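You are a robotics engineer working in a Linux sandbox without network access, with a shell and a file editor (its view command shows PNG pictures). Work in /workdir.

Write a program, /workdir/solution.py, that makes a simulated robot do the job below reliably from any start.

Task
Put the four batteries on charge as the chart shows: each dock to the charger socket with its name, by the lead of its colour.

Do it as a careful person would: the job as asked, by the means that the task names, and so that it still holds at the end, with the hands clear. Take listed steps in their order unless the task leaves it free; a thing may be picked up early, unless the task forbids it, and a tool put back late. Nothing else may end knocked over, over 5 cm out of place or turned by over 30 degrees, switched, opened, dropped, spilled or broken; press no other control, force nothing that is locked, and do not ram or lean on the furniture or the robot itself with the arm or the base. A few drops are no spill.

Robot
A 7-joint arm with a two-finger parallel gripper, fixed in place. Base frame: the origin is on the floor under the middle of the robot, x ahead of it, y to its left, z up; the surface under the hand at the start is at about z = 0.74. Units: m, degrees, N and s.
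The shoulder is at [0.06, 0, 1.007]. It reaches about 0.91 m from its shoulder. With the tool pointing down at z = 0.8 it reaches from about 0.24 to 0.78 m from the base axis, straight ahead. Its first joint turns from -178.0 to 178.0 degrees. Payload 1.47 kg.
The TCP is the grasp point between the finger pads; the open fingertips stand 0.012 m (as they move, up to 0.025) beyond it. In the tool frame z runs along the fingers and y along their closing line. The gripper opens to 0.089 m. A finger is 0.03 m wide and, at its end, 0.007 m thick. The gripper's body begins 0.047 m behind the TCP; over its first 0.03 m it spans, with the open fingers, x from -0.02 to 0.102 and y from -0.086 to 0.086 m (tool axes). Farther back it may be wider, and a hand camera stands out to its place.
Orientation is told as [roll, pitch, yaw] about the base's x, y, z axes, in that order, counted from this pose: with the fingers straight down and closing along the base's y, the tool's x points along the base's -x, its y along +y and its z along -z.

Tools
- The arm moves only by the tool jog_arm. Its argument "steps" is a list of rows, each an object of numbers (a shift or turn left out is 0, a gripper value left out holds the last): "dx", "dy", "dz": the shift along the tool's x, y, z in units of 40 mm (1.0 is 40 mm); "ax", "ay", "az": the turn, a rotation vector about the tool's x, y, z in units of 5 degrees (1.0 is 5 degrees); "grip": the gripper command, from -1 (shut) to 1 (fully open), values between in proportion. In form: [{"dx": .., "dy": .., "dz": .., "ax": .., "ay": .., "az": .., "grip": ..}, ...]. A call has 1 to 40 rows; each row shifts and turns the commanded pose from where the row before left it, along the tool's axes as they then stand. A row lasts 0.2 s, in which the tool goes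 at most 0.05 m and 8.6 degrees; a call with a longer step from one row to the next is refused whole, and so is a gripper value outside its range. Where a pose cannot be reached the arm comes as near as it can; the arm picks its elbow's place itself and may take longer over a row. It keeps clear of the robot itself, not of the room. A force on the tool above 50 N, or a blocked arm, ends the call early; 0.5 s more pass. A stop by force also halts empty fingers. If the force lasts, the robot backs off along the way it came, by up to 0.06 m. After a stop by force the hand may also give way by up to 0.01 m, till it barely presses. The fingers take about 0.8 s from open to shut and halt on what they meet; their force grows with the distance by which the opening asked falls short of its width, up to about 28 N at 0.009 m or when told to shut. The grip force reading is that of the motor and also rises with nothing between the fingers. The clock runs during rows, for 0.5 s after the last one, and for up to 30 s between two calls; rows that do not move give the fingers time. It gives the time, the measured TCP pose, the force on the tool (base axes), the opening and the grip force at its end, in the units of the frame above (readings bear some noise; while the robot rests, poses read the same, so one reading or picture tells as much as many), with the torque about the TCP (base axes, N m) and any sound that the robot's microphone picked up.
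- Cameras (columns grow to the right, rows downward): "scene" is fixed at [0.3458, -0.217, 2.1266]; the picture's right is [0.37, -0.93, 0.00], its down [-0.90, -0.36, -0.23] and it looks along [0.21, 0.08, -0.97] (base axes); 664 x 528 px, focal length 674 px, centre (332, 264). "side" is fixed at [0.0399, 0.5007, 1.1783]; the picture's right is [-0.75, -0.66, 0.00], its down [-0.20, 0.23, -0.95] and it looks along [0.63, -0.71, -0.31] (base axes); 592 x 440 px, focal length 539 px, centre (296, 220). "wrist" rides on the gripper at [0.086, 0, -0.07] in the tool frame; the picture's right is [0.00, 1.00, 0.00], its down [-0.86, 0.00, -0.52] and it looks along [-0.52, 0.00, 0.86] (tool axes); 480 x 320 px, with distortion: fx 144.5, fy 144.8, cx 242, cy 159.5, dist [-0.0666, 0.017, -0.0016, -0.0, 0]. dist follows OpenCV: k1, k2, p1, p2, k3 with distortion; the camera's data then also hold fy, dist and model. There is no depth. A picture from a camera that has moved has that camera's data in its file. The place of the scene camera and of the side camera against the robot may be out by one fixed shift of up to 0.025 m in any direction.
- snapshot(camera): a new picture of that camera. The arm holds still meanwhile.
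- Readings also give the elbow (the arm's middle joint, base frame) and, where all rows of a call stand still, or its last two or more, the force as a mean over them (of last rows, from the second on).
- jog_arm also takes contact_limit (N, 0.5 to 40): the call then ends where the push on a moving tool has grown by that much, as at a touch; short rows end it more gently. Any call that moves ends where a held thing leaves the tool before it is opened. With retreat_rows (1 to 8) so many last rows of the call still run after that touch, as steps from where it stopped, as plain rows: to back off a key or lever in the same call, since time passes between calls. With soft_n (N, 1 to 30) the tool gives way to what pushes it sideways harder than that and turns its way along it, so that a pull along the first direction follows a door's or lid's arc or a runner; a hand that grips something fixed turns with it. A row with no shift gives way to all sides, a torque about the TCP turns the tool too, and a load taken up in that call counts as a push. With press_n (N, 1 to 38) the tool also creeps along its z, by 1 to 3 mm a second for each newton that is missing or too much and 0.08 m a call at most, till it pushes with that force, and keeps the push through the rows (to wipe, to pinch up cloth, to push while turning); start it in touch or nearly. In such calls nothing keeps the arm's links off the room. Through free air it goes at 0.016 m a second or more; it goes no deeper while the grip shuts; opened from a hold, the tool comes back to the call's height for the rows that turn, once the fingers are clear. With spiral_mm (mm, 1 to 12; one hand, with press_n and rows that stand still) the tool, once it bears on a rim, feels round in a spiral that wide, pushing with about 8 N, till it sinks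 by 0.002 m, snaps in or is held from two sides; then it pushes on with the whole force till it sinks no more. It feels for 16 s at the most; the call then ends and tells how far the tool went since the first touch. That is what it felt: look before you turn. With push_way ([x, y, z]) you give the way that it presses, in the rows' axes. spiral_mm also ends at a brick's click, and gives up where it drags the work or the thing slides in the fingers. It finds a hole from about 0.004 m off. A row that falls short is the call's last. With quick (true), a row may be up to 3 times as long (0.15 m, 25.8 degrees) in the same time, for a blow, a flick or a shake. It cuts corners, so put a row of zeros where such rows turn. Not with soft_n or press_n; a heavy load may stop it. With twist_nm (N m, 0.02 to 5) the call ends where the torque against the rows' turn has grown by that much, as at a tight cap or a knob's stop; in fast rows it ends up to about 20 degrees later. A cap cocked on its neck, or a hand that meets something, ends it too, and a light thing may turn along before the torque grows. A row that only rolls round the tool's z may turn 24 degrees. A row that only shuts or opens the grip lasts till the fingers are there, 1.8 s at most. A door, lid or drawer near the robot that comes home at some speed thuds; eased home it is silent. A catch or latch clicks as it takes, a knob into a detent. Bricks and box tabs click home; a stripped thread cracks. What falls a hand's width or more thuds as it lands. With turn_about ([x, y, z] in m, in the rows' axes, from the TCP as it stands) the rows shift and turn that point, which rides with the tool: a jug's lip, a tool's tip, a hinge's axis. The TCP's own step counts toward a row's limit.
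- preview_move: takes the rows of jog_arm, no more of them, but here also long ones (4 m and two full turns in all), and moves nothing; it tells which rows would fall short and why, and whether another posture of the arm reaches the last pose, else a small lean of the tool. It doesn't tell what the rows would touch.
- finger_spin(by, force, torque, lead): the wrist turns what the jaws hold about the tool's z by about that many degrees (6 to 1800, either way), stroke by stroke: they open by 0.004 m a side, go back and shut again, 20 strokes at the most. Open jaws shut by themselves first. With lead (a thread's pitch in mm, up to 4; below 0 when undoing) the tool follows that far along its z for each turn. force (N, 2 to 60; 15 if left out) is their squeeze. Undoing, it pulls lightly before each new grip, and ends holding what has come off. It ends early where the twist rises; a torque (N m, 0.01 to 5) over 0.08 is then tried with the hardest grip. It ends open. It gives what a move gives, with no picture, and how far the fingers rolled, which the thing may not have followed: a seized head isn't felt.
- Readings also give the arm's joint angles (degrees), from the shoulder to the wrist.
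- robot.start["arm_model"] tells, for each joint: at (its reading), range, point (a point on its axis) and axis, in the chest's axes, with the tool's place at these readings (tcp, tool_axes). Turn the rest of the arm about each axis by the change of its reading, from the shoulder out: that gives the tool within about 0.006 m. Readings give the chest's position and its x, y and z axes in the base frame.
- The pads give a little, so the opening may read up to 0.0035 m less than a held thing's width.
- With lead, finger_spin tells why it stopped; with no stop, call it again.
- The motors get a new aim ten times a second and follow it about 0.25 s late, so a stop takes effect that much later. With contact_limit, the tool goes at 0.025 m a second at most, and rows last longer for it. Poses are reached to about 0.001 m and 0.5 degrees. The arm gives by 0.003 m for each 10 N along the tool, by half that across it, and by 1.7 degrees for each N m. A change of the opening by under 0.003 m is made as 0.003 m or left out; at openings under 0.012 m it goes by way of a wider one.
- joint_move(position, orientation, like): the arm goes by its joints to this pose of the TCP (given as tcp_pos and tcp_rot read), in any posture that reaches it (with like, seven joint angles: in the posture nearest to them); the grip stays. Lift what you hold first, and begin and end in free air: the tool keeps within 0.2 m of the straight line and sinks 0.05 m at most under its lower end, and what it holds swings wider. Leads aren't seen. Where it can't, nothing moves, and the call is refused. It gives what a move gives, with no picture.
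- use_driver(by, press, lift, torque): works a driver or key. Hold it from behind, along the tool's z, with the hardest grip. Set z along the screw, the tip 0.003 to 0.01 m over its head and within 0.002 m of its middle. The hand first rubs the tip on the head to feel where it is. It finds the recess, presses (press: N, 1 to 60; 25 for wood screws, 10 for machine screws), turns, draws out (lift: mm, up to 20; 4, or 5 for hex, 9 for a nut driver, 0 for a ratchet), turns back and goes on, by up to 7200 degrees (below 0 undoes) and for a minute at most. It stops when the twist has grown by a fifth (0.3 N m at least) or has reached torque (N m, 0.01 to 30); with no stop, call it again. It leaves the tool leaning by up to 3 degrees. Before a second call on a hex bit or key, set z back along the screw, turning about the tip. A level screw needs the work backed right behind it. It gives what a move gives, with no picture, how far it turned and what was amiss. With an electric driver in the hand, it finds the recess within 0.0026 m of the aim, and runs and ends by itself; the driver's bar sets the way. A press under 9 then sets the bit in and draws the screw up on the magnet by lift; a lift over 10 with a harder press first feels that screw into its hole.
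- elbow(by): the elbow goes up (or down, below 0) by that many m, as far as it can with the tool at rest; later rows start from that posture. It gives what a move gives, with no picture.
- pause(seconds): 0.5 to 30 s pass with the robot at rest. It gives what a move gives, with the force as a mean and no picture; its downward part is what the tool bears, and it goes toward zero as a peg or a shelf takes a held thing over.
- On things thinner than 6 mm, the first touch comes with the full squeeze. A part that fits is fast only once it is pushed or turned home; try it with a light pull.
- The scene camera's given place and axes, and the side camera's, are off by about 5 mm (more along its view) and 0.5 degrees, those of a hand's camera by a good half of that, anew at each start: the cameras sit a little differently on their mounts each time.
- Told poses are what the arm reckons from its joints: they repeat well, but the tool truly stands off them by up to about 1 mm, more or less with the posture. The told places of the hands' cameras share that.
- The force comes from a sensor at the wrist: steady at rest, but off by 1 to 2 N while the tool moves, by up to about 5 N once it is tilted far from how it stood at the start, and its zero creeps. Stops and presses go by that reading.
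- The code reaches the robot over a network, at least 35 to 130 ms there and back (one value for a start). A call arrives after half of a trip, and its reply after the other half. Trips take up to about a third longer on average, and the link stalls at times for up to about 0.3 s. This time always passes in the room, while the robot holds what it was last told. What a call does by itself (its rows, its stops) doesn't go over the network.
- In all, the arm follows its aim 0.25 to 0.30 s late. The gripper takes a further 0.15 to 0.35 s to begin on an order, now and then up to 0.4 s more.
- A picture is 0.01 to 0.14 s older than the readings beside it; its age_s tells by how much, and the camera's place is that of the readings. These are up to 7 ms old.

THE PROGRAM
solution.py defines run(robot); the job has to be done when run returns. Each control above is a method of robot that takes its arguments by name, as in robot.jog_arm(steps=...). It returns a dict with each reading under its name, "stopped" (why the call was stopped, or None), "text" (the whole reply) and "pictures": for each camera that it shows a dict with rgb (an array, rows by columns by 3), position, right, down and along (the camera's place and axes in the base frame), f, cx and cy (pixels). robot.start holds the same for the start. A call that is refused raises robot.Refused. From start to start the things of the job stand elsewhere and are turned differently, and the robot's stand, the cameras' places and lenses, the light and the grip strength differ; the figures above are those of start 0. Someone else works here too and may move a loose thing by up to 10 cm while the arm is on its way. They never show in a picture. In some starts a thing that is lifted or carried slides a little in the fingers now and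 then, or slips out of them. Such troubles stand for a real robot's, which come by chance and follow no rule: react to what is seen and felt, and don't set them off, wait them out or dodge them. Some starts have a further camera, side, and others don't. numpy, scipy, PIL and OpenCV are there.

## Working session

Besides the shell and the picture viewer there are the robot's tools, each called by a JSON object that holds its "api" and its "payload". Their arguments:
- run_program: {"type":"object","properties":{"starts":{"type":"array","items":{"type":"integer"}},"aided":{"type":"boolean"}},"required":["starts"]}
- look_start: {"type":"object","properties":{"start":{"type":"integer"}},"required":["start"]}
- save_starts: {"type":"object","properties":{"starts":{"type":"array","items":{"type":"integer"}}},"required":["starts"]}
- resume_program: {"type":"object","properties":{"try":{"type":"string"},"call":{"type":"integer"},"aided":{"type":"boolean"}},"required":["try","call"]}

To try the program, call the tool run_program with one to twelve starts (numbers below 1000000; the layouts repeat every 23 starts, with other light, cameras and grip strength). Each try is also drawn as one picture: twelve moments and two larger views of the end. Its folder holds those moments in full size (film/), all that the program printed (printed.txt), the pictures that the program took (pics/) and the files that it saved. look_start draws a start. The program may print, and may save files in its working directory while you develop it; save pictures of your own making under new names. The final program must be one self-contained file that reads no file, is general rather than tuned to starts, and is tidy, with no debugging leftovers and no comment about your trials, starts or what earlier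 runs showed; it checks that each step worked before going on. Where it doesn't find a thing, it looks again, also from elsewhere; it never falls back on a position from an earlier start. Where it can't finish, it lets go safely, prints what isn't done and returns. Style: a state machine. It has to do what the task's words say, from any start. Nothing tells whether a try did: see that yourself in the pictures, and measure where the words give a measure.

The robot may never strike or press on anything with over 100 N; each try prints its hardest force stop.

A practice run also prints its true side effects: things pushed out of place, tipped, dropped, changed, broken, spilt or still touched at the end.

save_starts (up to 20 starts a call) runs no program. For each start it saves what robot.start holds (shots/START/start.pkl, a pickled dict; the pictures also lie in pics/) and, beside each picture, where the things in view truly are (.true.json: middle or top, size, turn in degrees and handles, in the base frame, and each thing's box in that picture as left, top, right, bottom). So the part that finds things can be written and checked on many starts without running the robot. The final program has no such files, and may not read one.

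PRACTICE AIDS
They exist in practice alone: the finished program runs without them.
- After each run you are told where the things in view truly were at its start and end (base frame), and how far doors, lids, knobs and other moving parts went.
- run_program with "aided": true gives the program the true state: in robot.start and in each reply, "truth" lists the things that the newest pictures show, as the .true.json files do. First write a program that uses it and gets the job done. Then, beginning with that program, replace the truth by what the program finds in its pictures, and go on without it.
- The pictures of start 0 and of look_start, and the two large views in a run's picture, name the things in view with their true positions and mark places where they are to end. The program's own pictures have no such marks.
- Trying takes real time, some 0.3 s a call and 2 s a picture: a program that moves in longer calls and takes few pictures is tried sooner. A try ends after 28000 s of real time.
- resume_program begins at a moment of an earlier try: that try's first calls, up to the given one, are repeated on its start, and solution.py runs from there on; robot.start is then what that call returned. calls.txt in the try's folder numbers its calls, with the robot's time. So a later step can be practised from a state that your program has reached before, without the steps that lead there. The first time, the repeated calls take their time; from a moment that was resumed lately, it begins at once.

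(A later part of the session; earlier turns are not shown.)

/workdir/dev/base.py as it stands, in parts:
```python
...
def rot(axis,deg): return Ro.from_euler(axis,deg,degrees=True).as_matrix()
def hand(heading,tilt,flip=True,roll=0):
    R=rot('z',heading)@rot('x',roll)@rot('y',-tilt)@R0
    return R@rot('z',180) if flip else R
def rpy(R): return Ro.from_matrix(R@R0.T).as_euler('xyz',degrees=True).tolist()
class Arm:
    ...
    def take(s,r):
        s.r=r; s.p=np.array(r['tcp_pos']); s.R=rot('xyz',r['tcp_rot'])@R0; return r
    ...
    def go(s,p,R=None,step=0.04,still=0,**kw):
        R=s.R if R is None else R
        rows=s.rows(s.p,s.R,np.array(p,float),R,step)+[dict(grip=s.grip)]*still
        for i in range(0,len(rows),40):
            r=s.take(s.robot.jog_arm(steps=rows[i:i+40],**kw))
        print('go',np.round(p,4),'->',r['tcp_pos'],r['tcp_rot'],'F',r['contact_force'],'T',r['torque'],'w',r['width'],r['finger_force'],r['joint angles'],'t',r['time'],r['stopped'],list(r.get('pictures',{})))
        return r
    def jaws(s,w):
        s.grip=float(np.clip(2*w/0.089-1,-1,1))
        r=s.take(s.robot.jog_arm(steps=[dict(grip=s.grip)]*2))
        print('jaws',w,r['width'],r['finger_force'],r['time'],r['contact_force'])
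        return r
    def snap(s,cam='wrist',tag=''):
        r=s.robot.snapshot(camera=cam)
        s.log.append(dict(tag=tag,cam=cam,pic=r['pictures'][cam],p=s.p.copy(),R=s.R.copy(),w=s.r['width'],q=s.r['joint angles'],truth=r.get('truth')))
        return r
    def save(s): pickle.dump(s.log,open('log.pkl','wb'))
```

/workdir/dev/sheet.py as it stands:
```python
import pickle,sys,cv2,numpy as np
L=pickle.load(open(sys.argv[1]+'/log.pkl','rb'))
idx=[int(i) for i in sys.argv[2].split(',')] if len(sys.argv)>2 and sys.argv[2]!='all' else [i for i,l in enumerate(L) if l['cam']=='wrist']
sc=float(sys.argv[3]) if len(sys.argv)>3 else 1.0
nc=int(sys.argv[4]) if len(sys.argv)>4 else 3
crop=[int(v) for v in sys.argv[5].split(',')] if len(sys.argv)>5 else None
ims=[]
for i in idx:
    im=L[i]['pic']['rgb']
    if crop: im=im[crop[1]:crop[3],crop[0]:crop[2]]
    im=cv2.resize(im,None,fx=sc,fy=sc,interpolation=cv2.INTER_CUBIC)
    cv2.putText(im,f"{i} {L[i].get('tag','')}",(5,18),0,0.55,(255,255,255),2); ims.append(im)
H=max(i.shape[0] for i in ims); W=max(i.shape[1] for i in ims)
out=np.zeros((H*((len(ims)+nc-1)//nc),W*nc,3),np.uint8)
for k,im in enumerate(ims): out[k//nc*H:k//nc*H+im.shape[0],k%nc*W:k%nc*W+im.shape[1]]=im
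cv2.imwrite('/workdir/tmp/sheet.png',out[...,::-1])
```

View /workdir/tmp/sheet.png

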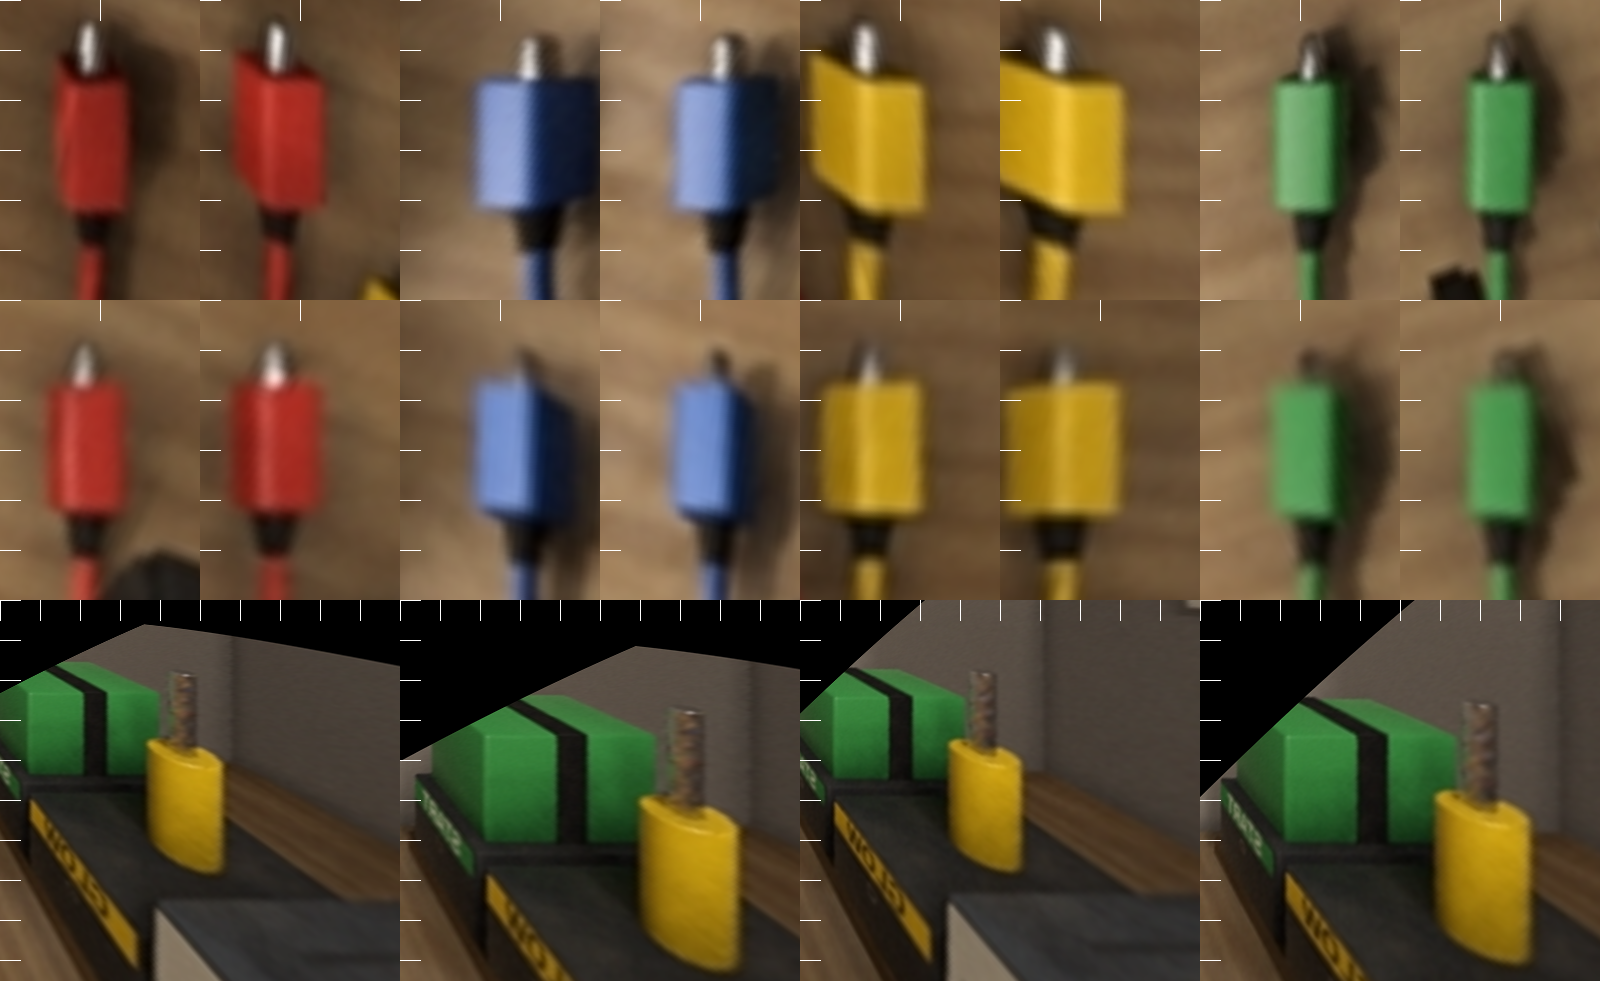

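```bash
cd /workdir; cat > dev/e2.py <<'E'
def run(robot):
    a=Arm(robot)
    T=[t for t in robot.start['truth'] if t['name']=='green plug']
    a.go([0.40,0.0,1.05])
    r=a.take(robot.joint_move(position=[0.55,-0.05,0.95],orientation=rpy(hand(0,20)),like=[-7,-10,0,100,0,80,0]))
    print(r['text'])
    a.jaws(0.013)
    a.go([0.42,-0.08,0.80],hand(0,20))
    for k in range(3): a.go(a.p,still=2)
    for k in range(4): a.go(a.p+[0.0005,0,0],still=2)
    a.go([0.55,-0.085,0.80],hand(0,20))
    a.go([0.55,-0.085,0.775])
    a.go([0.55,-0.085,0.755],contact_limit=3,step=0.002); print(a.r['text'])
    a.take(robot.pause(seconds=0.5)); print(a.r['text'])
    a.go([0.55,-0.085,0.80])
    a.jaws(0.035)
    t=T[1]; h=t['yaw']+90; ax=rot('z',h)[:,0]
    c=np.array(t['centre'])
    R=hand(h,20)
    p=c+ax*(0.014-0.002-0.0225); p[2]=0.74+0.0283+0.001
    a.go(p+[0,0,0.04],R,still=2); a.snap()
    a.go(p,R,step=0.01,still=2); a.snap()
    a.go(p,R,step=0.01,still=2)
    a.jaws(0); a.snap(); a.snap('side')
    p0=a.p.copy()
    a.go(a.p+[0,0,0.03],still=2); a.snap()
    z=p0[2]+0.774-0.7465
    a.go([0.62,-0.1496,z],hand(0,20),still=2); a.snap()
    a.go([0.67,-0.1496,z],hand(0,20),still=2); a.snap(); a.snap('side')
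    a.go([0.675,-0.1496,z],hand(0,20),still=2); a.snap()
    for k in range(12):
        a.go([0.677+0.002*k,-0.1496,z],hand(0,20),still=3,step=0.001); print([l for l in a.r['text'].split('\n') if 'sound' in l or 'click' in l])
        a.snap()
        if a.r['contact_force'][0]<-35: break
    print(a.r['text'])
    a.snap('side')
    a.jaws(0.03); a.snap()
    a.go(a.p+[-0.01,0,0.04]); a.snap(); a.snap('side')
    a.go([0.60,-0.12,0.83],hand(0,30)); a.snap(); print(a.log[-1]['truth'])
    a.save()
E
cat dev/base.py dev/e2.py > solution.py
```

```text
(no output)
```

{"api": "run_program", "payload": {"starts": [0], "aided": true}}

```text
start 0: the program ran to its end; ended at 64 s after 64 calls; force stops 0; side effects: none; picture: runs/004_start0/film.png
truly, at the start (base frame, m): red lead middle [0.501, -0.184, 0.743]; red plug middle [0.589, -0.12, 0.746], turned -70.0 degrees; red plug middle [0.608, -0.177, 0.746], turned -70.0 degrees; blue lead middle [0.497, 0.078, 0.744]; blue plug middle [0.596, 0.126, 0.746], turned -75.0 degrees; blue plug middle [0.599, 0.074, 0.747], turned -75.0 degrees; yellow lead middle [0.467, -0.249, 0.744]; yellow plug middle [0.57, -0.218, 0.747], turned -87.0 degrees; yellow plug middle [0.572, -0.277, 0.746], turned -90.0 degrees; green lead middle [0.538, 0.016, 0.743]; green plug middle [0.645, 0.008, 0.746], turned -110.0 degrees; green plug middle [0.624, -0.048, 0.746], turned -110.0 degrees; orange t-shirt middle [0.557, 0.274, 0.777], its own corners (two of the hem, then the upper outer ends) [[0.577, 0.219, 0.743], [0.54, 0.273, 0.741], [0.574, 0.367, 0.741], [0.607, 0.295, 0.741]], the middle of its top edge [0.574, 0.313, 0.793], 17% lying open
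truly, at the end (base frame, m): red lead middle [0.501, -0.184, 0.743]; red plug middle [0.589, -0.12, 0.746], turned -70.0 degrees; red plug middle [0.608, -0.177, 0.746], turned -70.0 degrees; blue lead middle [0.498, 0.074, 0.743]; blue plug middle [0.596, 0.126, 0.746], turned -75.0 degrees; blue plug middle [0.599, 0.072, 0.746], turned -70.0 degrees; yellow lead middle [0.467, -0.249, 0.744]; yellow plug middle [0.57, -0.218, 0.747], turned -87.0 degrees; yellow plug middle [0.572, -0.277, 0.746], turned -90.0 degrees; green lead middle [0.579, -0.102, 0.75]; green plug middle [0.647, 0.004, 0.746], turned -56.0 degrees; green plug middle [0.696, -0.15, 0.774], turned -90.0 degrees; orange t-shirt middle [0.557, 0.274, 0.777], its own corners (two of the hem, then the upper outer ends) [[0.577, 0.219, 0.743], [0.54, 0.273, 0.741], [0.574, 0.367, 0.741], [0.607, 0.295, 0.741]], the middle of its top edge [0.574, 0.313, 0.793], 17% lying open
 F [0.0, -1.6, -0.9] T [0.24, -0.06, 0.11] w 0.03 0.0 [-20.4, 31.1, 7.5, 103.2, 3.4, 24.3, -17.7] t 62.1 None []
go [ 0.6  -0.12  0.83] -> [0.5996, -0.1195, 0.8303] [0.2, 30.3, -179.9] F [0.4, -1.2, -0.3] T [0.19, 0.03, 0.11] w 0.03 0.1 [-35.6, 18.2, 24.1, 134.4, 15.6, -0.7, -30.3] t 63.5 None []
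[{'name': 'red lead', 'centre': [0.501, -0.184, 0.743], 'corners': [[0.436, -0.186, 0.742], [0.452, -0.229, 0.742], [0.589, -0.184, 0.746], [0.569, -0.127, 0.747]], 'top_z': 0.747}, {'name': 'red plug', 'centre': [0.589, -0.12, 0.746], 'size': [0.013, 0.013, 0.046], 'yaw': -70.0, 'tilt': 90, 'foot_top_z': [0.74, 0.753]}, {'name': 'red plug', 'centre': [0.608, -0.177, 0.746], 'size': [0.013, 0.013, 0.046], 'yaw': -70.0, 'tilt': 90, 'foot_top_z': [0.74, 0.753]}, {'name': 'blue lead', 'centre': [0.498, 0.074, 0.743], 'corners': [[0.434, 0.085, 0.742], [0.439, 0.039, 0.742], [0.58, 0.065, 0.746], [0.576, 0.121, 0.746]], 'top_z': 0.746}, {'name': 'blue plug', 'centre': [0.596, 0.126, 0.746], 'size': [0.013, 0.013, 0.046], 'yaw': -75.0, 'tilt': 90, 'foot_top_z': [0.74, 0.753]}, {'name': 'blue plug', 'centre': [0.599, 0.072, 0.746], 'size': [0.013, 0.013, 0.046], 'yaw': -70.0, 'tilt': 90, 'foot_top_z': [0.74, 0.753]}, {'name': 'yellow lead', 'centre': [0.467, -0.249, 0.744], 'corners': [[0.402, -0.235, 0.744], [0.408, -0.275, 0.742], [0.551, -0.277, 0.747], [0.549, -0.219, 0.747]], 'top_z': 0.747}, {'name': 'yellow plug', 'centre': [0.57, -0.218, 0.747], 'size': [0.013, 0.013, 0.046], 'yaw': -87.0, 'tilt': 89, 'foot_top_z': [0.74, 0.754]}, {'name': 'yellow plug', 'centre': [0.572, -0.277, 0.746], 'size': [0.013, 0.013, 0.046], 'yaw': -90.0, 'tilt': 90, 'foot_top_z': [0.74, 0.753]}, {'name': 'green lead', 'centre': [0.579, -0.102, 0.75], 'corners': [[0.517, -0.096, 0.743], [0.532, -0.138, 0.747], [0.676, -0.15, 0.772], [0.63, -0.008, 0.747]], 'top_z': 0.772}, {'name': 'green plug', 'centre': [0.647, 0.004, 0.746], 'size': [0.013, 0.013, 0.046], 'yaw': -56.0, 'tilt': 90, 'foot_top_z': [0.74, 0.753]}, {'name': 'green plug', 'centre': [0.696, -0.15, 0.774], 'size': [0.013, 0.013, 0.046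], 'yaw': -90.0, 'tilt': 96, 'foot_top_z': [0.765, 0.783]}, {'name': 'orange t-shirt', 'centre': [0.557, 0.274, 0.777], 'corners': [[0.45, 0.29, 0.742], [0.572, 0.181, 0.754], [0.661, 0.27, 0.752], [0.533, 0.384, 0.743]], 'top_z': 0.848, 'own_corners': [[0.577, 0.219, 0.743], [0.54, 0.273, 0.741], [0.574, 0.367, 0.741], [0.607, 0.295, 0.741]], 'lies_open': 0.17, 'neck': [0.574, 0.313, 0.793]}]
```

```bash
cd /workdir; cut -c1-260 runs/004_start0/printed.txt | grep -v "^chest\|^elbow\|^joints allow\|^\[\]"; python3 - <<'E'
import pickle
L=pickle.load(open('runs/004_start0/log.pkl','rb'))
for i,l in enumerate(L):
    print(i,l['cam'],l['p'],[(t['centre'],t['yaw'],t['tilt']) for t in l['truth'] if t['name']=='green plug'])
E
```

```text
go [0.4  0.   1.05] -> [0.3997, -0.0003, 1.0494] [0.0, 0.2, 0.0] F [0.1, 0.2, -0.1] T [-0.03, 0.01, 0.0] w 0.0888 0.1 [78.1, -55.4, -49.6, 125.7, -38.9, 96.0, -140.3] t 1.0 None []
time: 4.2
tcp_pos: [0.55, -0.0502, 0.9499]
tcp_rot: [-0.2, 20.1, 179.8]
contact_force: [0.1, -0.9, -0.4]
torque: [0.13, -0.01, 0.06]
width: 0.0888
finger_force: 0.1
joint angles: [-41.3, -8.0, 34.4, 134.1, 12.6, 33.0, -15.5]
jaws 0.013 0.0129 0.1 6.0 [0.2, -0.6, -0.6]
go [ 0.42 -0.08  0.8 ] -> [0.4203, -0.08, 0.8003] [0.3, 19.9, -179.8] F [0.7, -0.8, -0.5] T [0.13, 0.07, 0.05] w 0.0129 0.1 [-25.4, -4.5, 20.7, 161.8, 48.4, 3.8, -52.4] t 7.8 None []
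go [ 0.4203 -0.08    0.8003] -> [0.4201, -0.0799, 0.8001] [0.3, 19.8, -179.9] F [0.1, -1.0, -0.6] T [0.15, -0.01, 0.06] w 0.0129 0.0 [-25.6, -4.5, 20.9, 161.8, 47.8, 3.8, -51.8] t 9.0 None []
go [ 0.4201 -0.0799  0.8001] -> [0.4201, -0.0799, 0.8001] [0.3, 19.8, -179.9] F [0.0, -1.0, -0.6] T [0.15, -0.04, 0.06] w 0.0129 0.1 [-25.6, -4.5, 20.9, 161.8, 47.8, 3.8, -51.8] t 10.1 None []
go [ 0.4201 -0.0799  0.8001] -> [0.4201, -0.0799, 0.8001] [0.3, 19.8, -179.9] F [0.1, -0.9, -0.6] T [0.15, -0.02, 0.06] w 0.0129 0.0 [-25.6, -4.5, 20.9, 161.8, 47.8, 3.8, -51.8] t 11.3 None []
go [ 0.4206 -0.0799  0.8001] -> [0.4201, -0.0799, 0.8001] [0.3, 19.8, -179.9] F [0.1, -0.9, -0.6] T [0.14, -0.03, 0.05] w 0.0129 0.1 [-25.6, -4.5, 20.9, 161.8, 47.8, 3.8, -51.8] t 12.5 None []
go [ 0.4206 -0.0799  0.8001] -> [0.4212, -0.0797, 0.8] [0.3, 19.8, -179.9] F [0.0, -0.7, -0.6] T [0.11, -0.02, 0.05] w 0.0129 0.1 [-25.7, -4.4, 21.0, 161.7, 47.5, 3.8, -51.5] t 13.7 None []
go [ 0.4217 -0.0797  0.8   ] -> [0.4214, -0.0804, 0.8] [0.3, 19.8, -179.9] F [-0.1, -0.5, -0.5] T [0.09, -0.05, 0.04] w 0.0129 0.0 [-25.8, -4.3, 20.9, 161.6, 47.4, 3.8, -51.6] t 14.8 None []
go [ 0.4219 -0.0804  0.8   ] -> [0.4224, -0.0801, 0.8] [0.3, 19.8, -179.9] F [0.0, -0.8, -0.7] T [0.12, -0.04, 0.05] w 0.0129 0.0 [-25.8, -4.1, 21.0, 161.5, 47.1, 3.8, -51.3] t 16.0 None []
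go [ 0.55  -0.085  0.8  ] -> [0.55, -0.0845, 0.7994] [-0.2, 19.9, 179.9] F [0.4, -0.8, -0.6] T [0.13, 0.01, 0.05] w 0.0129 0.0 [-20.2, 14.1, 10.5, 139.6, 9.5, 7.1, -19.6] t 17.4 None []
go [ 0.55  -0.085  0.775] -> [0.5495, -0.0853, 0.7762] [-0.2, 20.0, 179.9] F [-0.4, -0.5, -0.6] T [0.08, -0.08, 0.04] w 0.0129 0.2 [-20.5, 18.1, 10.8, 139.5, 9.7, 3.0, -20.4] t 18.2 None []
go [ 0.55  -0.085  0.755] -> [0.5502, -0.0853, 0.7688] [-0.2, 20.0, 179.9] F [0.7, -0.4, -0.1] T [0.07, 0.09, 0.03] w 0.0129 0.1 [-20.3, 19.5, 10.6, 139.3, 9.6, 1.9, -20.3] t 19.9 stopped in row 6: the force on the tool changed by as much as was asked; the com
time: 19.9
tcp_pos: [0.5502, -0.0853, 0.7688]
tcp_rot: [-0.2, 20.0, 179.9]
contact_force: [0.7, -0.4, -0.1]
torque: [0.07, 0.09, 0.03]
width: 0.0129
finger_force: 0.1
joint angles: [-20.3, 19.5, 10.6, 139.3, 9.6, 1.9, -20.3]
stopped in row 6: the force on the tool changed by as much as was asked; the commanded pose now lies on the row's line, as far along as the tool got
time: 21.0
tcp_pos: [0.5501, -0.0852, 0.7688]
tcp_rot: [-0.2, 20.1, 179.9]
contact_force: [0.7, -0.5, 0.0]
mean force: [0.72, -0.48, -0.03]
torque: [0.08, 0.1, 0.04]
width: 0.0129
finger_force: 0.0
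joint angles: [-20.4, 19.5, 10.7, 139.3, 9.6, 1.8, -20.4]
go [ 0.55  -0.085  0.8  ] -> [0.5493, -0.0848, 0.7998] [-0.2, 20.1, 179.9] F [0.2, -0.6, -0.9] T [0.11, -0.01, 0.04] w 0.0129 0.2 [-20.4, 14.0, 10.7, 139.7, 9.7, 6.9, -19.8] t 21.9 None []
jaws 0.035 0.0348 0.1 23.5 [0.2, -0.6, -0.9]
go [ 0.6141 -0.0444  0.8093] -> [0.6149, -0.0444, 0.8098] [-0.3, 20.1, 160.2] F [0.0, -0.7, -0.8] T [0.08, -0.04, 0.04] w 0.0348 0.1 [9.4, 21.1, -13.3, 126.5, -4.0, 13.7, 21.3] t 25.2 None []
go [ 0.6141 -0.0444  0.7693] -> [0.6134, -0.0446, 0.7681] [0.1, 19.7, 159.8] F [0.0, -0.2, -1.0] T [0.02, -0.05, 0.02] w 0.0348 0.2 [9.1, 27.1, -12.8, 126.2, -3.4, 8.6, 22.0] t 27.3 None []
go [ 0.6141 -0.0444  0.7693] -> [0.6142, -0.0443, 0.7693] [0.1, 20.4, 159.8] F [-0.2, -0.3, -1.0] T [0.03, -0.07, 0.03] w 0.0348 0.0 [9.9, 27.1, -13.5, 126.5, -3.7, 7.7, 22.6] t 28.5 None []
jaws 0 0.0129 27.4 30.1 [-0.2, -0.1, -0.5]
go [ 0.6141 -0.0443  0.8003] -> [0.6142, -0.0448, 0.7996] [0.1, 20.4, 160.3] F [0.4, -0.5, -0.5] T [0.08, 0.03, 0.04] w 0.0129 28.2 [10.2, 22.6, -14.0, 126.8, -4.4, 11.8, 21.9] t 31.3 None []
go [ 0.62   -0.1496  0.7978] -> [0.62, -0.1491, 0.7981] [0.0, 19.7, 180.0] F [0.2, -0.4, -0.9] T [0.08, -0.02, 0.03] w 0.0132 27.7 [-25.2, 25.8, 9.8, 120.9, 5.4, 14.8, -22.0] t 33.0 None []
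go [ 0.67   -0.1496  0.7978] -> [0.6702, -0.1504, 0.7975] [-0.2, 20.0, 179.8] F [0.2, -0.4, -0.6] T [0.08, 0.01, 0.03] w 0.0132 27.9 [-22.0, 32.9, 7.9, 109.1, 3.8, 19.1, -19.3] t 34.4 None []
go [ 0.675  -0.1496  0.7978] -> [0.6747, -0.1495, 0.798] [-0.1, 20.0, 179.9] F [0.3, -0.5, -1.0] T [0.09, 0.0, 0.03] w 0.0129 27.8 [-21.6, 33.4, 7.7, 108.0, 3.6, 19.6, -19.0] t 35.7 None []
go [ 0.677  -0.1496  0.7978] -> [0.6772, -0.1496, 0.7979] [0.4, 20.2, -180.0] F [-0.1, -0.5, -0.6] T [0.09, -0.02, 0.03] w 0.0129 27.5 [-21.0, 33.6, 7.2, 107.8, 3.2, 19.3, -18.5] t 37.5 None []
go [ 0.679  -0.1496  0.7978] -> [0.6794, -0.1492, 0.7976] [-0.1, 20.0, 179.9] F [-0.1, -0.7, -0.3] T [0.11, -0.02, 0.05] w 0.0129 27.5 [-21.3, 34.1, 7.6, 106.9, 3.5, 20.0, -18.7] t 39.2 None []
go [ 0.681  -0.1496  0.7978] -> [0.6802, -0.1499, 0.7978] [-0.1, 20.0, 179.9] F [0.0, -0.7, -0.8] T [0.12, -0.04, 0.05] w 0.0129 28.4 [-21.3, 34.3, 7.5, 106.5, 3.5, 20.1, -18.7] t 40.8 None []
go [ 0.683  -0.1496  0.7978] -> [0.6819, -0.1493, 0.7978] [0.1, 19.5, -179.6] F [-2.5, -1.0, 0.2] T [0.11, 0.01, 0.04] w 0.0129 28.4 [-20.9, 34.6, 7.3, 105.7, 3.1, 21.2, -18.7] t 42.6 None []
go [ 0.685  -0.1496  0.7978] -> [0.682, -0.1494, 0.7977] [0.0, 19.7, 179.9] F [-11.1, 0.8, 3.6] T [0.12, 0.1, 0.08] w 0.0129 27.4 [-20.8, 34.6, 7.1, 105.8, 3.2, 20.8, -18.2] t 44.7 None []
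go [ 0.687  -0.1496  0.7978] -> [0.6821, -0.1496, 0.7979] [-0.2, 19.4, 179.9] F [-24.0, 2.5, 8.5] T [0.16, 0.28, 0.13] w 0.0129 27.0 [-20.9, 34.8, 7.2, 105.3, 3.2, 21.6, -18.4] t 47.1 None []
go [ 0.689  -0.1496  0.7978] -> [0.6848, -0.1499, 0.7954] [-0.3, 19.5, 179.9] F [-31.6, 2.5, 8.9] T [0.22, 0.35, 0.17] w 0.0129 27.7 [-21.0, 35.5, 7.3, 104.6, 3.3, 21.4, -18.5] t 49.7 None []
go [ 0.691  -0.1496  0.7978] -> [0.6921, -0.1505, 0.7956] [0.0, 19.8, 179.9] F [-25.9, 1.4, 3.4] T [0.12, 0.35, 0.1] w 0.0129 28.5 [-20.4, 36.5, 6.9, 103.1, 3.0, 21.6, -18.0] t 52.4 None []
go [ 0.693  -0.1496  0.7978] -> [0.6922, -0.1505, 0.7957] [0.0, 19.6, 179.9] F [-25.0, -0.2, 1.2] T [0.14, 0.38, 0.12] w 0.0129 27.3 [-20.2, 36.5, 6.7, 102.9, 2.9, 21.9, -17.8] t 54.2 None []
go [ 0.695  -0.1496  0.7978] -> [0.692, -0.1505, 0.7955] [0.1, 20.0, -179.9] F [-27.0, -0.5, 0.0] T [0.01, 0.5, 0.01] w 0.0129 28.0 [-20.4, 36.4, 6.9, 103.3, 3.0, 21.1, -18.1] t 56.2 None []
go [ 0.697  -0.1496  0.7978] -> [0.6923, -0.1505, 0.7958] [0.0, 19.3, 180.0] F [-35.7, -0.4, 0.5] T [-0.1, 0.67, 0.01] w 0.0129 27.9 [-20.1, 36.6, 6.6, 102.4, 2.8, 22.6, -17.8] t 58.6 None []
time: 58.6
tcp_pos: [0.6923, -0.1505, 0.7958]
tcp_rot: [0.0, 19.3, 180.0]
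contact_force: [-35.7, -0.4, 0.5]
mean force: [-35.68, -0.47, 0.39]
torque: [-0.1, 0.67, 0.01]
width: 0.0129
finger_force: 27.9
joint angles: [-20.1, 36.6, 6.6, 102.4, 2.8, 22.6, -17.8]
jaws 0.03 0.0309 0.1 60.3 [-32.0, -2.2, -3.0]
go [ 0.6831 -0.1522  0.8342] -> [0.7007, -0.1465, 0.848] [0.4, 22.3, -179.7] F [0.0, -1.6, -0.9] T [0.24, -0.06, 0.11] w 0.03 0.0 [-20.4, 31.1, 7.5, 103.2, 3.4, 24.3, -17.7] t 62.1 None []
go [ 0.6  -0.12  0.83] -> [0.5996, -0.1195, 0.8303] [0.2, 30.3, -179.9] F [0.4, -1.2, -0.3] T [0.19, 0.03, 0.11] w 0.03 0.1 [-35.6, 18.2, 24.1, 134.4, 15.6, -0.7, -30.3] t 63.5 None []
[{'name': 'red lead', 'centre': [0.501, -0.184, 0.743], 'corners': [[0.436, -0.186, 0.742], [0.452, -0.229, 0.742], [0.589, -0.184, 0.746], [0.569, -0.127, 0.747]], 'top_z': 0.747}, {'name': 'red plug', 'centre': [0.589, -0.12, 0.746], 'size': [0.013, 0.013, 0
0 wrist [ 0.6149 -0.0444  0.8098] [([0.645, 0.008, 0.746], -110.0, 90), ([0.624, -0.048, 0.746], -110.0, 90)]
1 wrist [ 0.6134 -0.0446  0.7681] [([0.645, 0.008, 0.746], -110.0, 90), ([0.624, -0.048, 0.746], -110.0, 90)]
2 wrist [ 0.6141 -0.0443  0.7703] [([0.645, 0.008, 0.746], -110.0, 90), ([0.624, -0.047, 0.747], -110.0, 90)]
3 side [ 0.6141 -0.0443  0.7703] [([0.645, 0.008, 0.746], -110.0, 90), ([0.624, -0.047, 0.747], -110.0, 90)]
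4 wrist [ 0.6142 -0.0448  0.7996] [([0.645, 0.008, 0.746], -110.0, 90), ([0.625, -0.047, 0.776], -110.0, 90)]
5 wrist [ 0.62   -0.1491  0.7981] [([0.646, 0.005, 0.746], -69.0, 90), ([0.631, -0.149, 0.774], -90.0, 89)]
6 wrist [ 0.6702 -0.1504  0.7975] [([0.647, 0.004, 0.746], -59.0, 90), ([0.681, -0.149, 0.773], -90.0, 90)]
7 side [ 0.6702 -0.1504  0.7975] [([0.647, 0.004, 0.746], -59.0, 90), ([0.681, -0.149, 0.773], -90.0, 90)]
8 wrist [ 0.6747 -0.1495  0.798 ] [([0.647, 0.004, 0.746], -59.0, 90), ([0.686, -0.149, 0.774], -90.0, 90)]
9 wrist [ 0.6772 -0.1496  0.7979] [([0.647, 0.004, 0.746], -58.0, 90), ([0.688, -0.149, 0.774], -90.0, 90)]
10 wrist [ 0.6794 -0.1492  0.7976] [([0.647, 0.004, 0.746], -58.0, 90), ([0.69, -0.148, 0.774], -90.0, 90)]
11 wrist [ 0.6802 -0.1499  0.7978] [([0.647, 0.004, 0.746], -57.0, 90), ([0.691, -0.149, 0.774], -90.0, 90)]
12 wrist [ 0.6819 -0.1493  0.7978] [([0.647, 0.004, 0.746], -57.0, 90), ([0.693, -0.149, 0.774], -90.0, 89)]
13 wrist [ 0.682  -0.1494  0.7977] [([0.647, 0.004, 0.746], -57.0, 90), ([0.693, -0.149, 0.774], -90.0, 89)]
14 wrist [ 0.6821 -0.1496  0.7979] [([0.647, 0.004, 0.746], -57.0, 90), ([0.693, -0.149, 0.774], -90.0, 89)]
15 wrist [ 0.6848 -0.1499  0.7954] [([0.647, 0.004, 0.746], -57.0, 90), ([0.693, -0.149, 0.773], -90.0, 93)]
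16 wrist [ 0.6921 -0.1505  0.7956] [([0.647, 0.004, 0.746], -56.0, 90), ([0.696, -0.15, 0.774], -90.0, 97)]
17 wrist [ 0.6922 -0.1505  0.7957] [([0.647, 0.004, 0.746], -56.0, 90), ([0.696, -0.15, 0.774], -90.0, 96)]
18 wrist [ 0.692  -0.1505  0.7955] [([0.647, 0.004, 0.746], -56.0, 90), ([0.696, -0.15, 0.773], -90.0, 97)]
19 wrist [ 0.6923 -0.1505  0.7958] [([0.647, 0.004, 0.746], -56.0, 90), ([0.696, -0.15, 0.774], -90.0, 96)]
20 side [ 0.6923 -0.1505  0.7958] [([0.647, 0.004, 0.746], -56.0, 90), ([0.696, -0.15, 0.774], -90.0, 96)]
21 wrist [ 0.6931 -0.1522  0.7942] [([0.647, 0.004, 0.746], -56.0, 90), ([0.696, -0.15, 0.774], -90.0, 96)]
22 wrist [ 0.7007 -0.1465  0.848 ] [([0.647, 0.004, 0.746], -56.0, 90), ([0.696, -0.15, 0.774], -90.0, 96)]
23 side [ 0.7007 -0.1465  0.848 ] [([0.647, 0.004, 0.746], -56.0, 90), ([0.696, -0.15, 0.774], -90.0, 96)]
24 wrist [ 0.5996 -0.1195  0.8303] [([0.647, 0.004, 0.746], -56.0, 90), ([0.696, -0.15, 0.774], -90.0, 96)]
```

```bash
cd /workdir; python3 dev/sheet.py runs/004_start0 0,1,2,4,5,6,8,12,15,16,19,21 3 4 160,60,320,240; cp tmp/sheet.png tmp/s1.png;  python3 dev/sheet.py runs/004_start0 3,7,20,23,24,22 4 2 130,170,350,330
```

```text
(no output)
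```

View /workdir/tmp/s1.png

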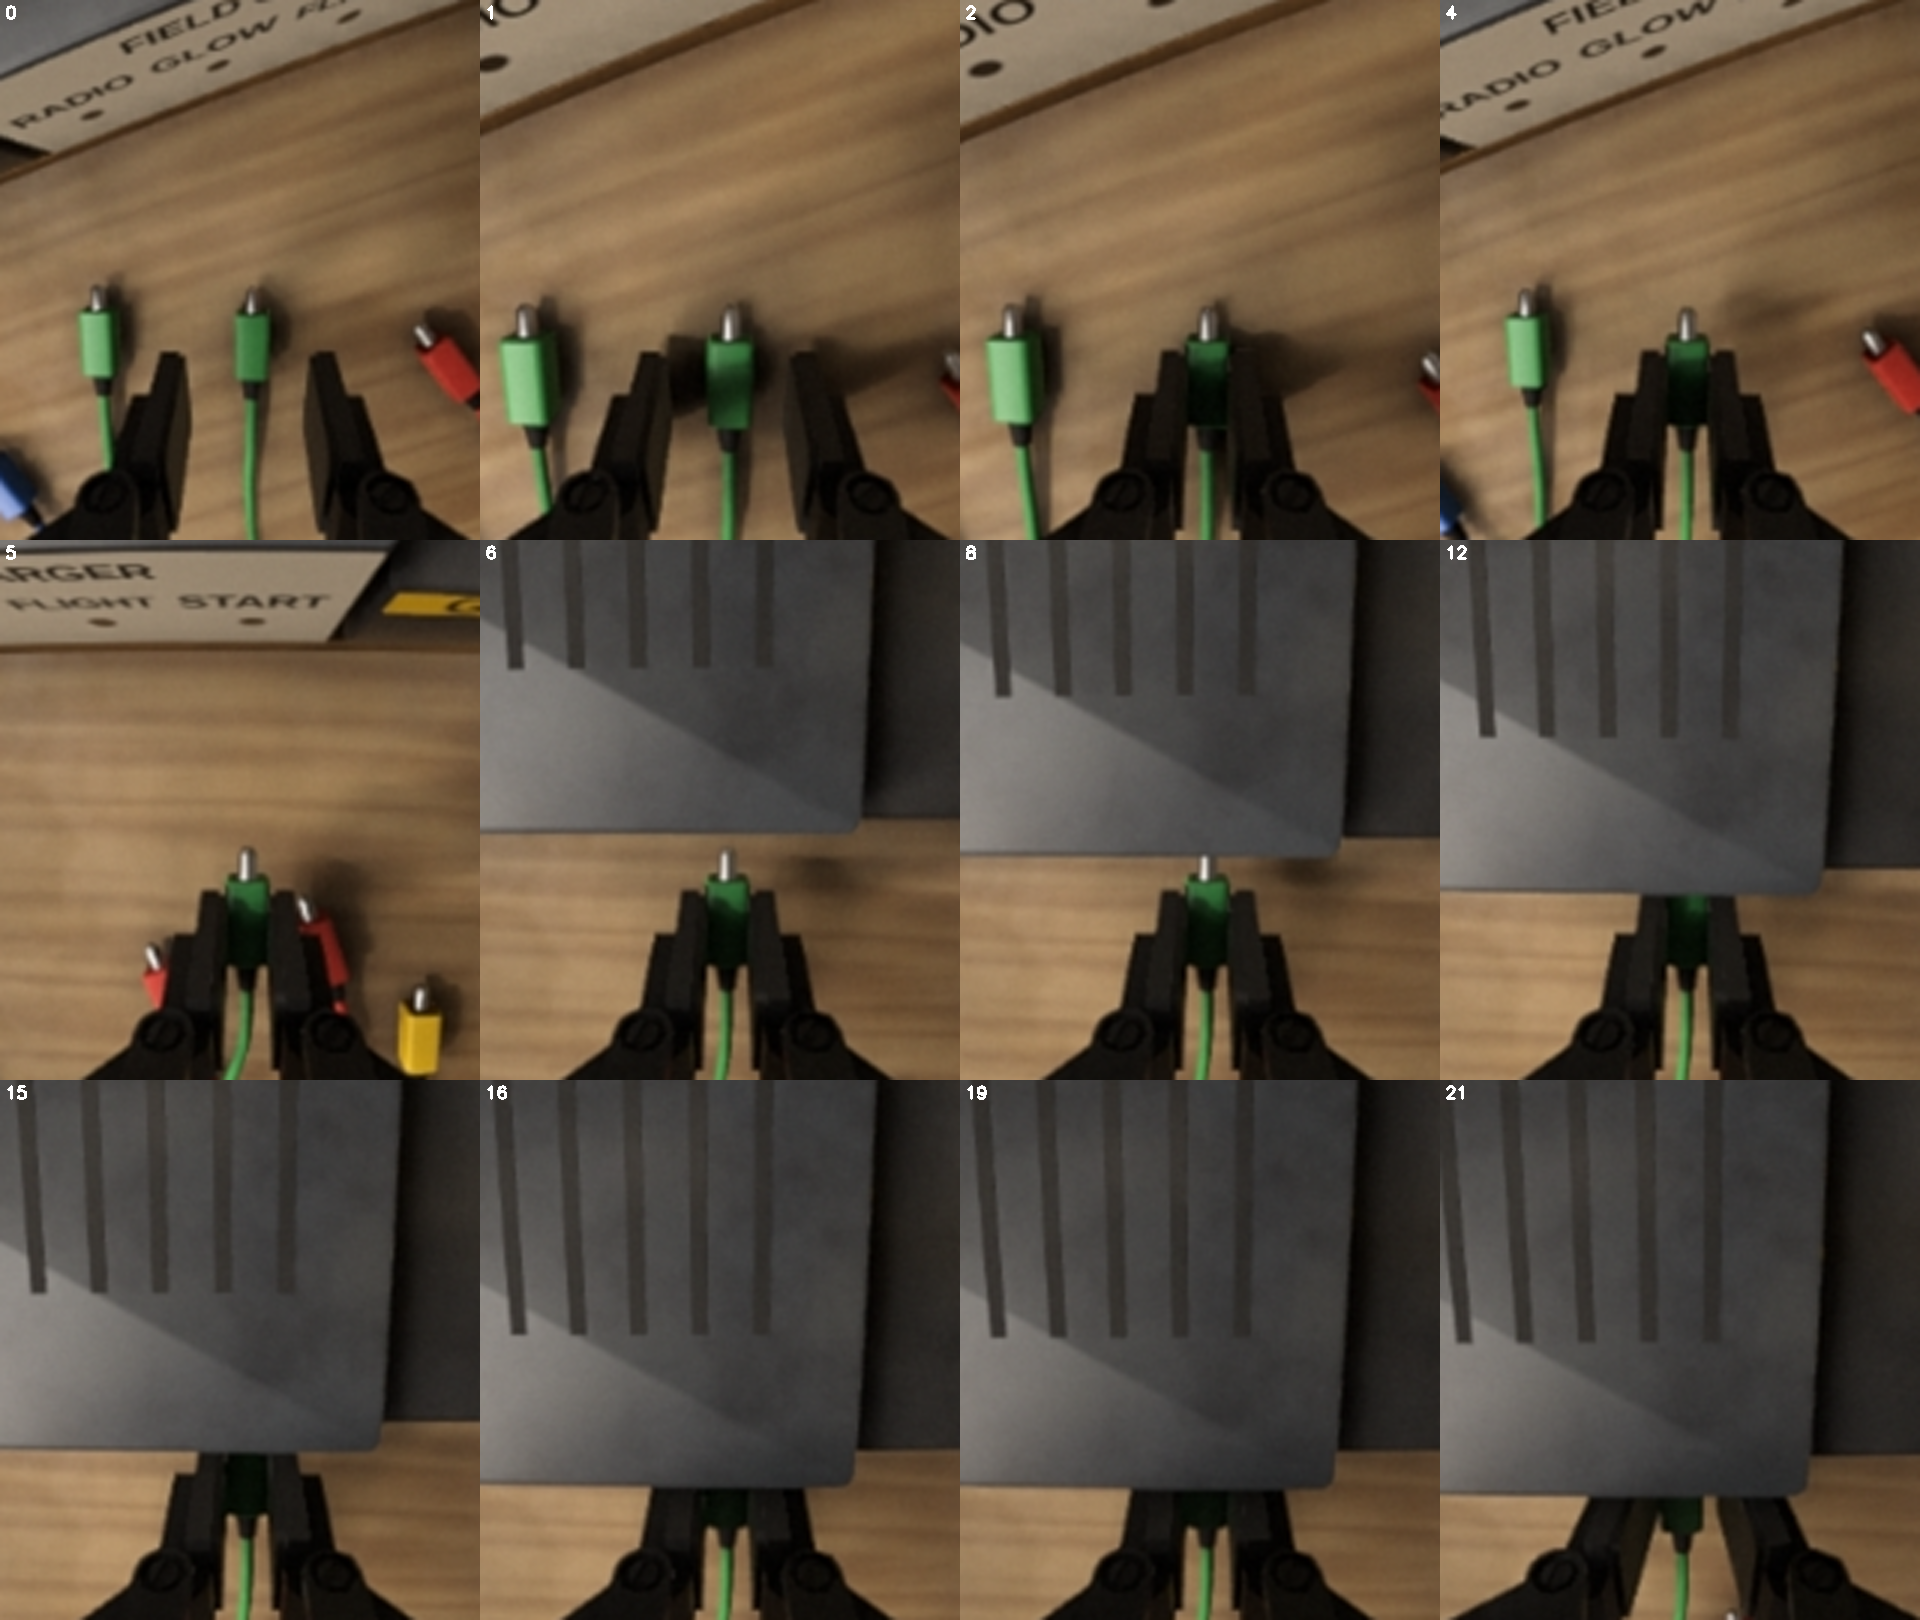

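View /workdir/tmp/sheet.png

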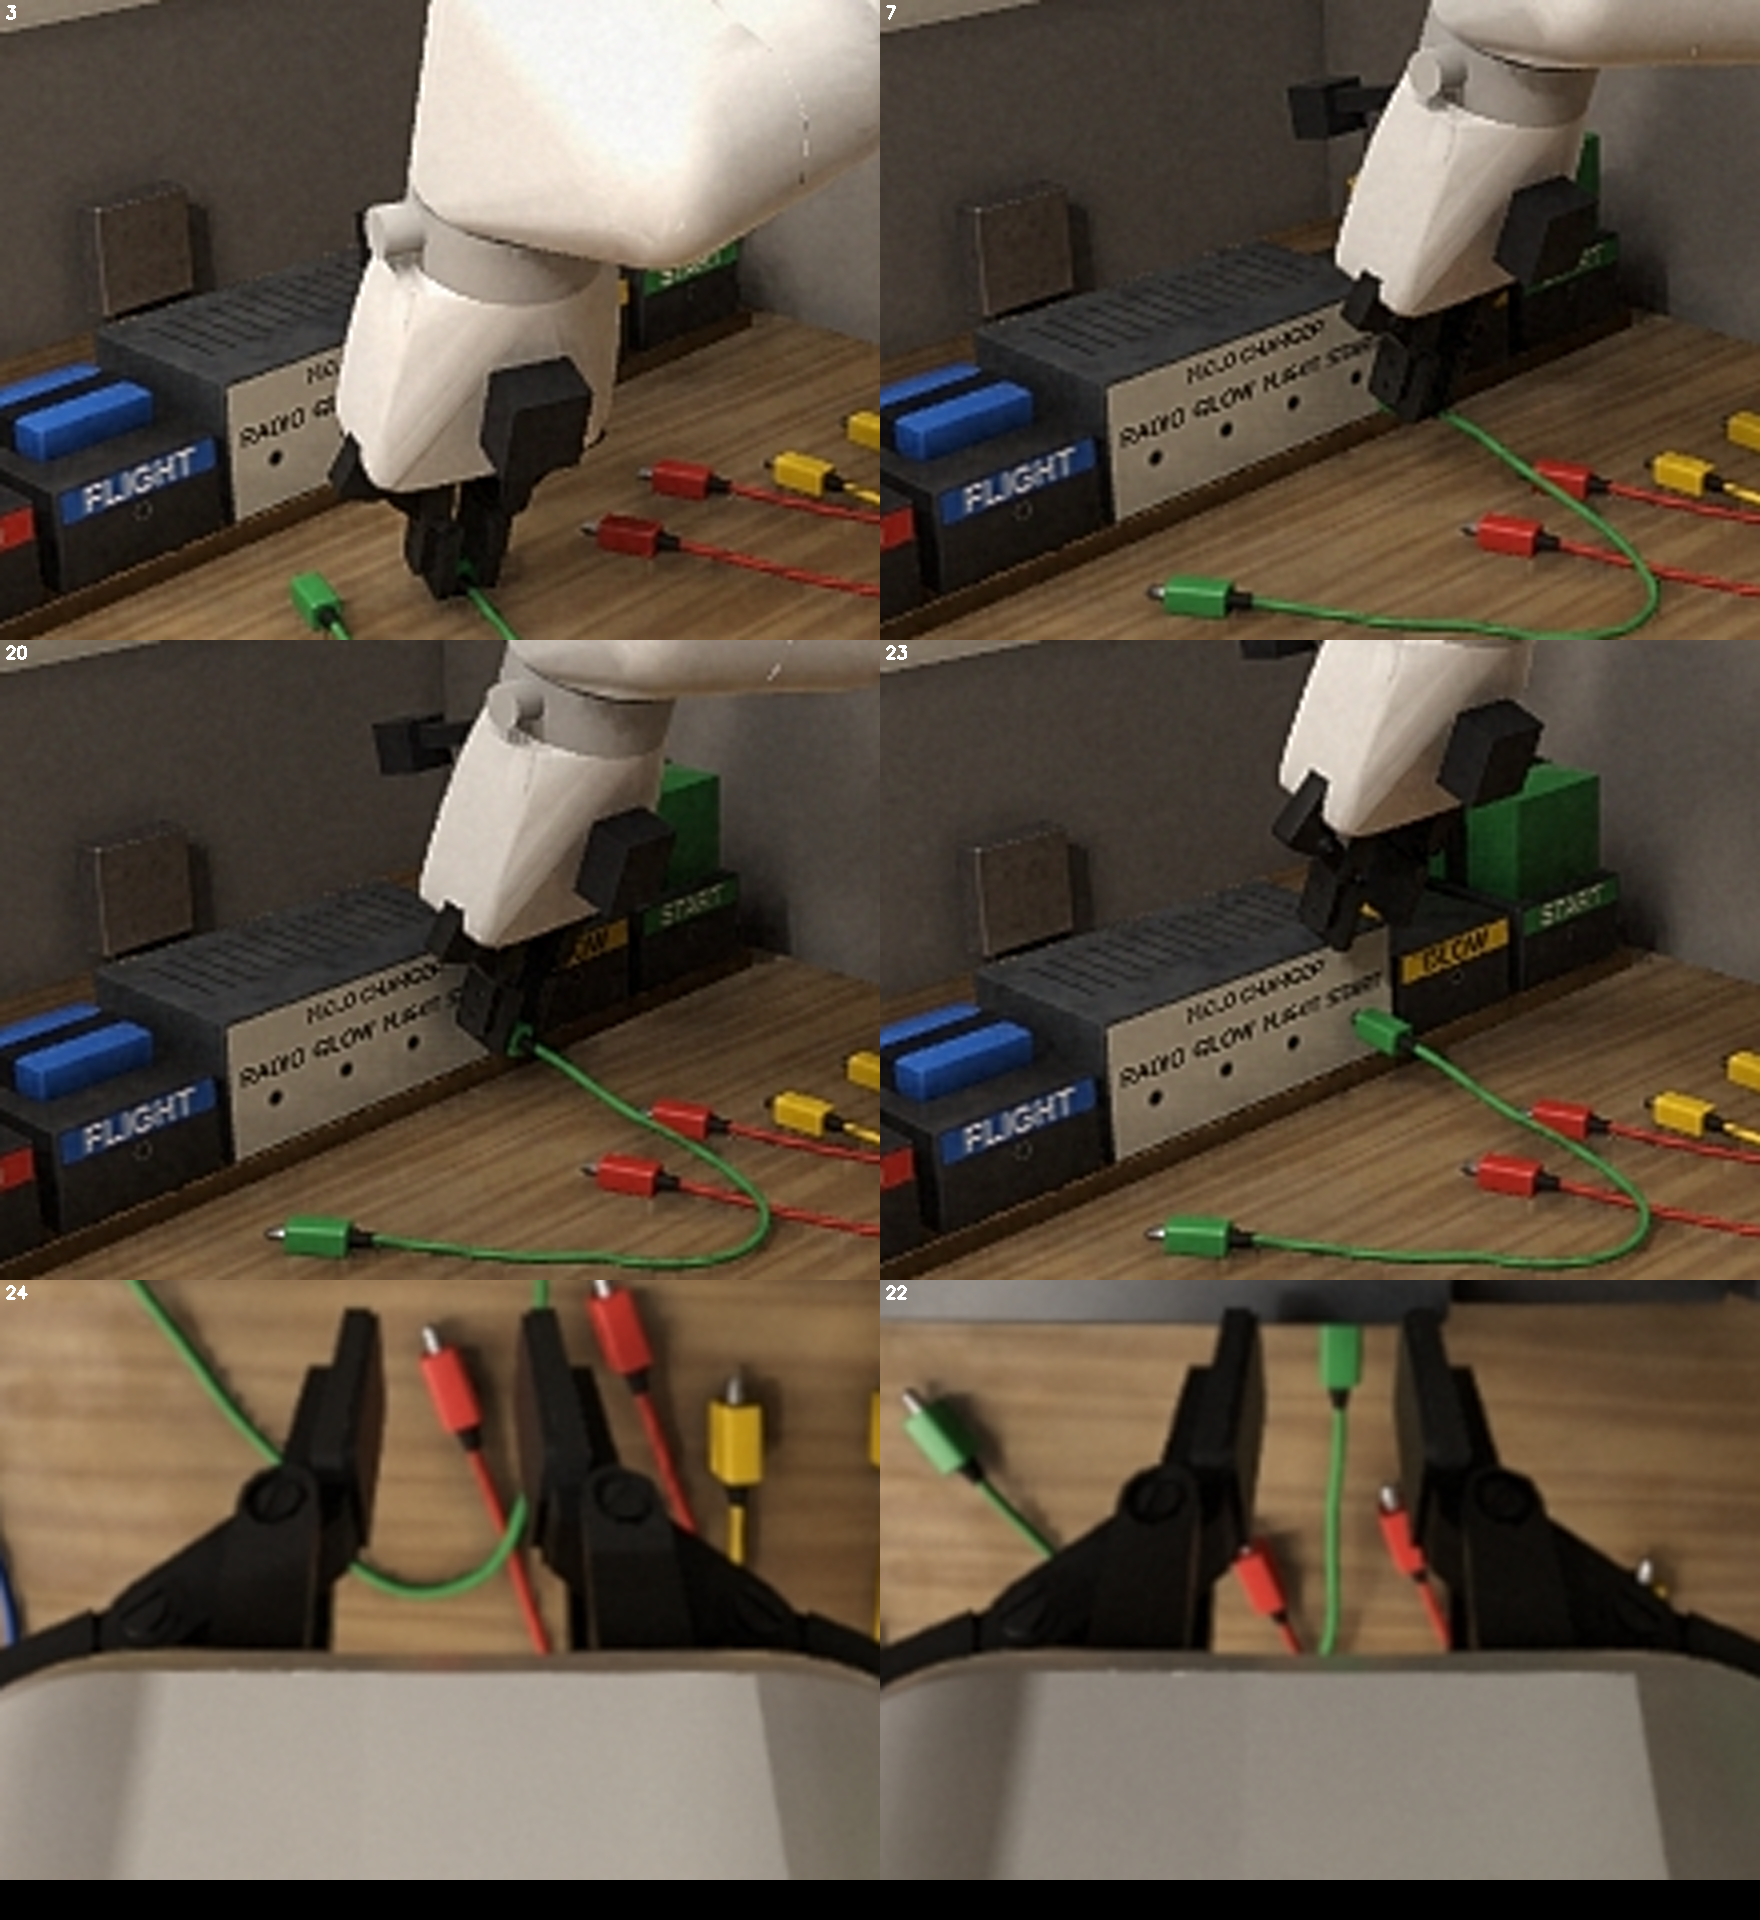

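```bash
cd /workdir; sed -n 25,42p runs/004_start0/calls.txt | tr '\n' ';'; cat > dev/e3.py <<'E'
def tr(a,name='green plug'):
    r=a.snap(); print('   TRUE',[(t['centre'],t['yaw'],t['tilt']) for t in r['truth'] if t['name']==name])
def run(robot):
    a=Arm(robot); a.grip=-1
    print(robot.start['text'])
    way=(a.R.T@np.array([1.,0,0])).tolist()
    r=a.take(robot.jog_arm(steps=[dict(grip=-1)]*10,press_n=20,spiral_mm=3,push_way=way))
    print(r['text']); tr(a)
    r=a.take(robot.jog_arm(steps=[dict(grip=-1)]*10,press_n=25,push_way=way))
    print(r['text']); tr(a)
    a.save()
E
cat dev/base.py dev/e3.py > solution.py
```

```text
25 30.1 s snapshot;26 31.3 s jog_arm;27 31.4 s snapshot;28 33.0 s jog_arm;29 33.0 s snapshot;30 34.4 s jog_arm;31 34.5 s snapshot;32 34.5 s snapshot;33 35.7 s jog_arm;34 35.8 s snapshot;35 37.5 s jog_arm;36 37.6 s snapshot;37 39.2 s jog_arm;38 39.2 s snapshot;39 40.8 s jog_arm;40 40.9 s snapshot;41 42.6 s jog_arm;42 42.7 s snapshot;
```

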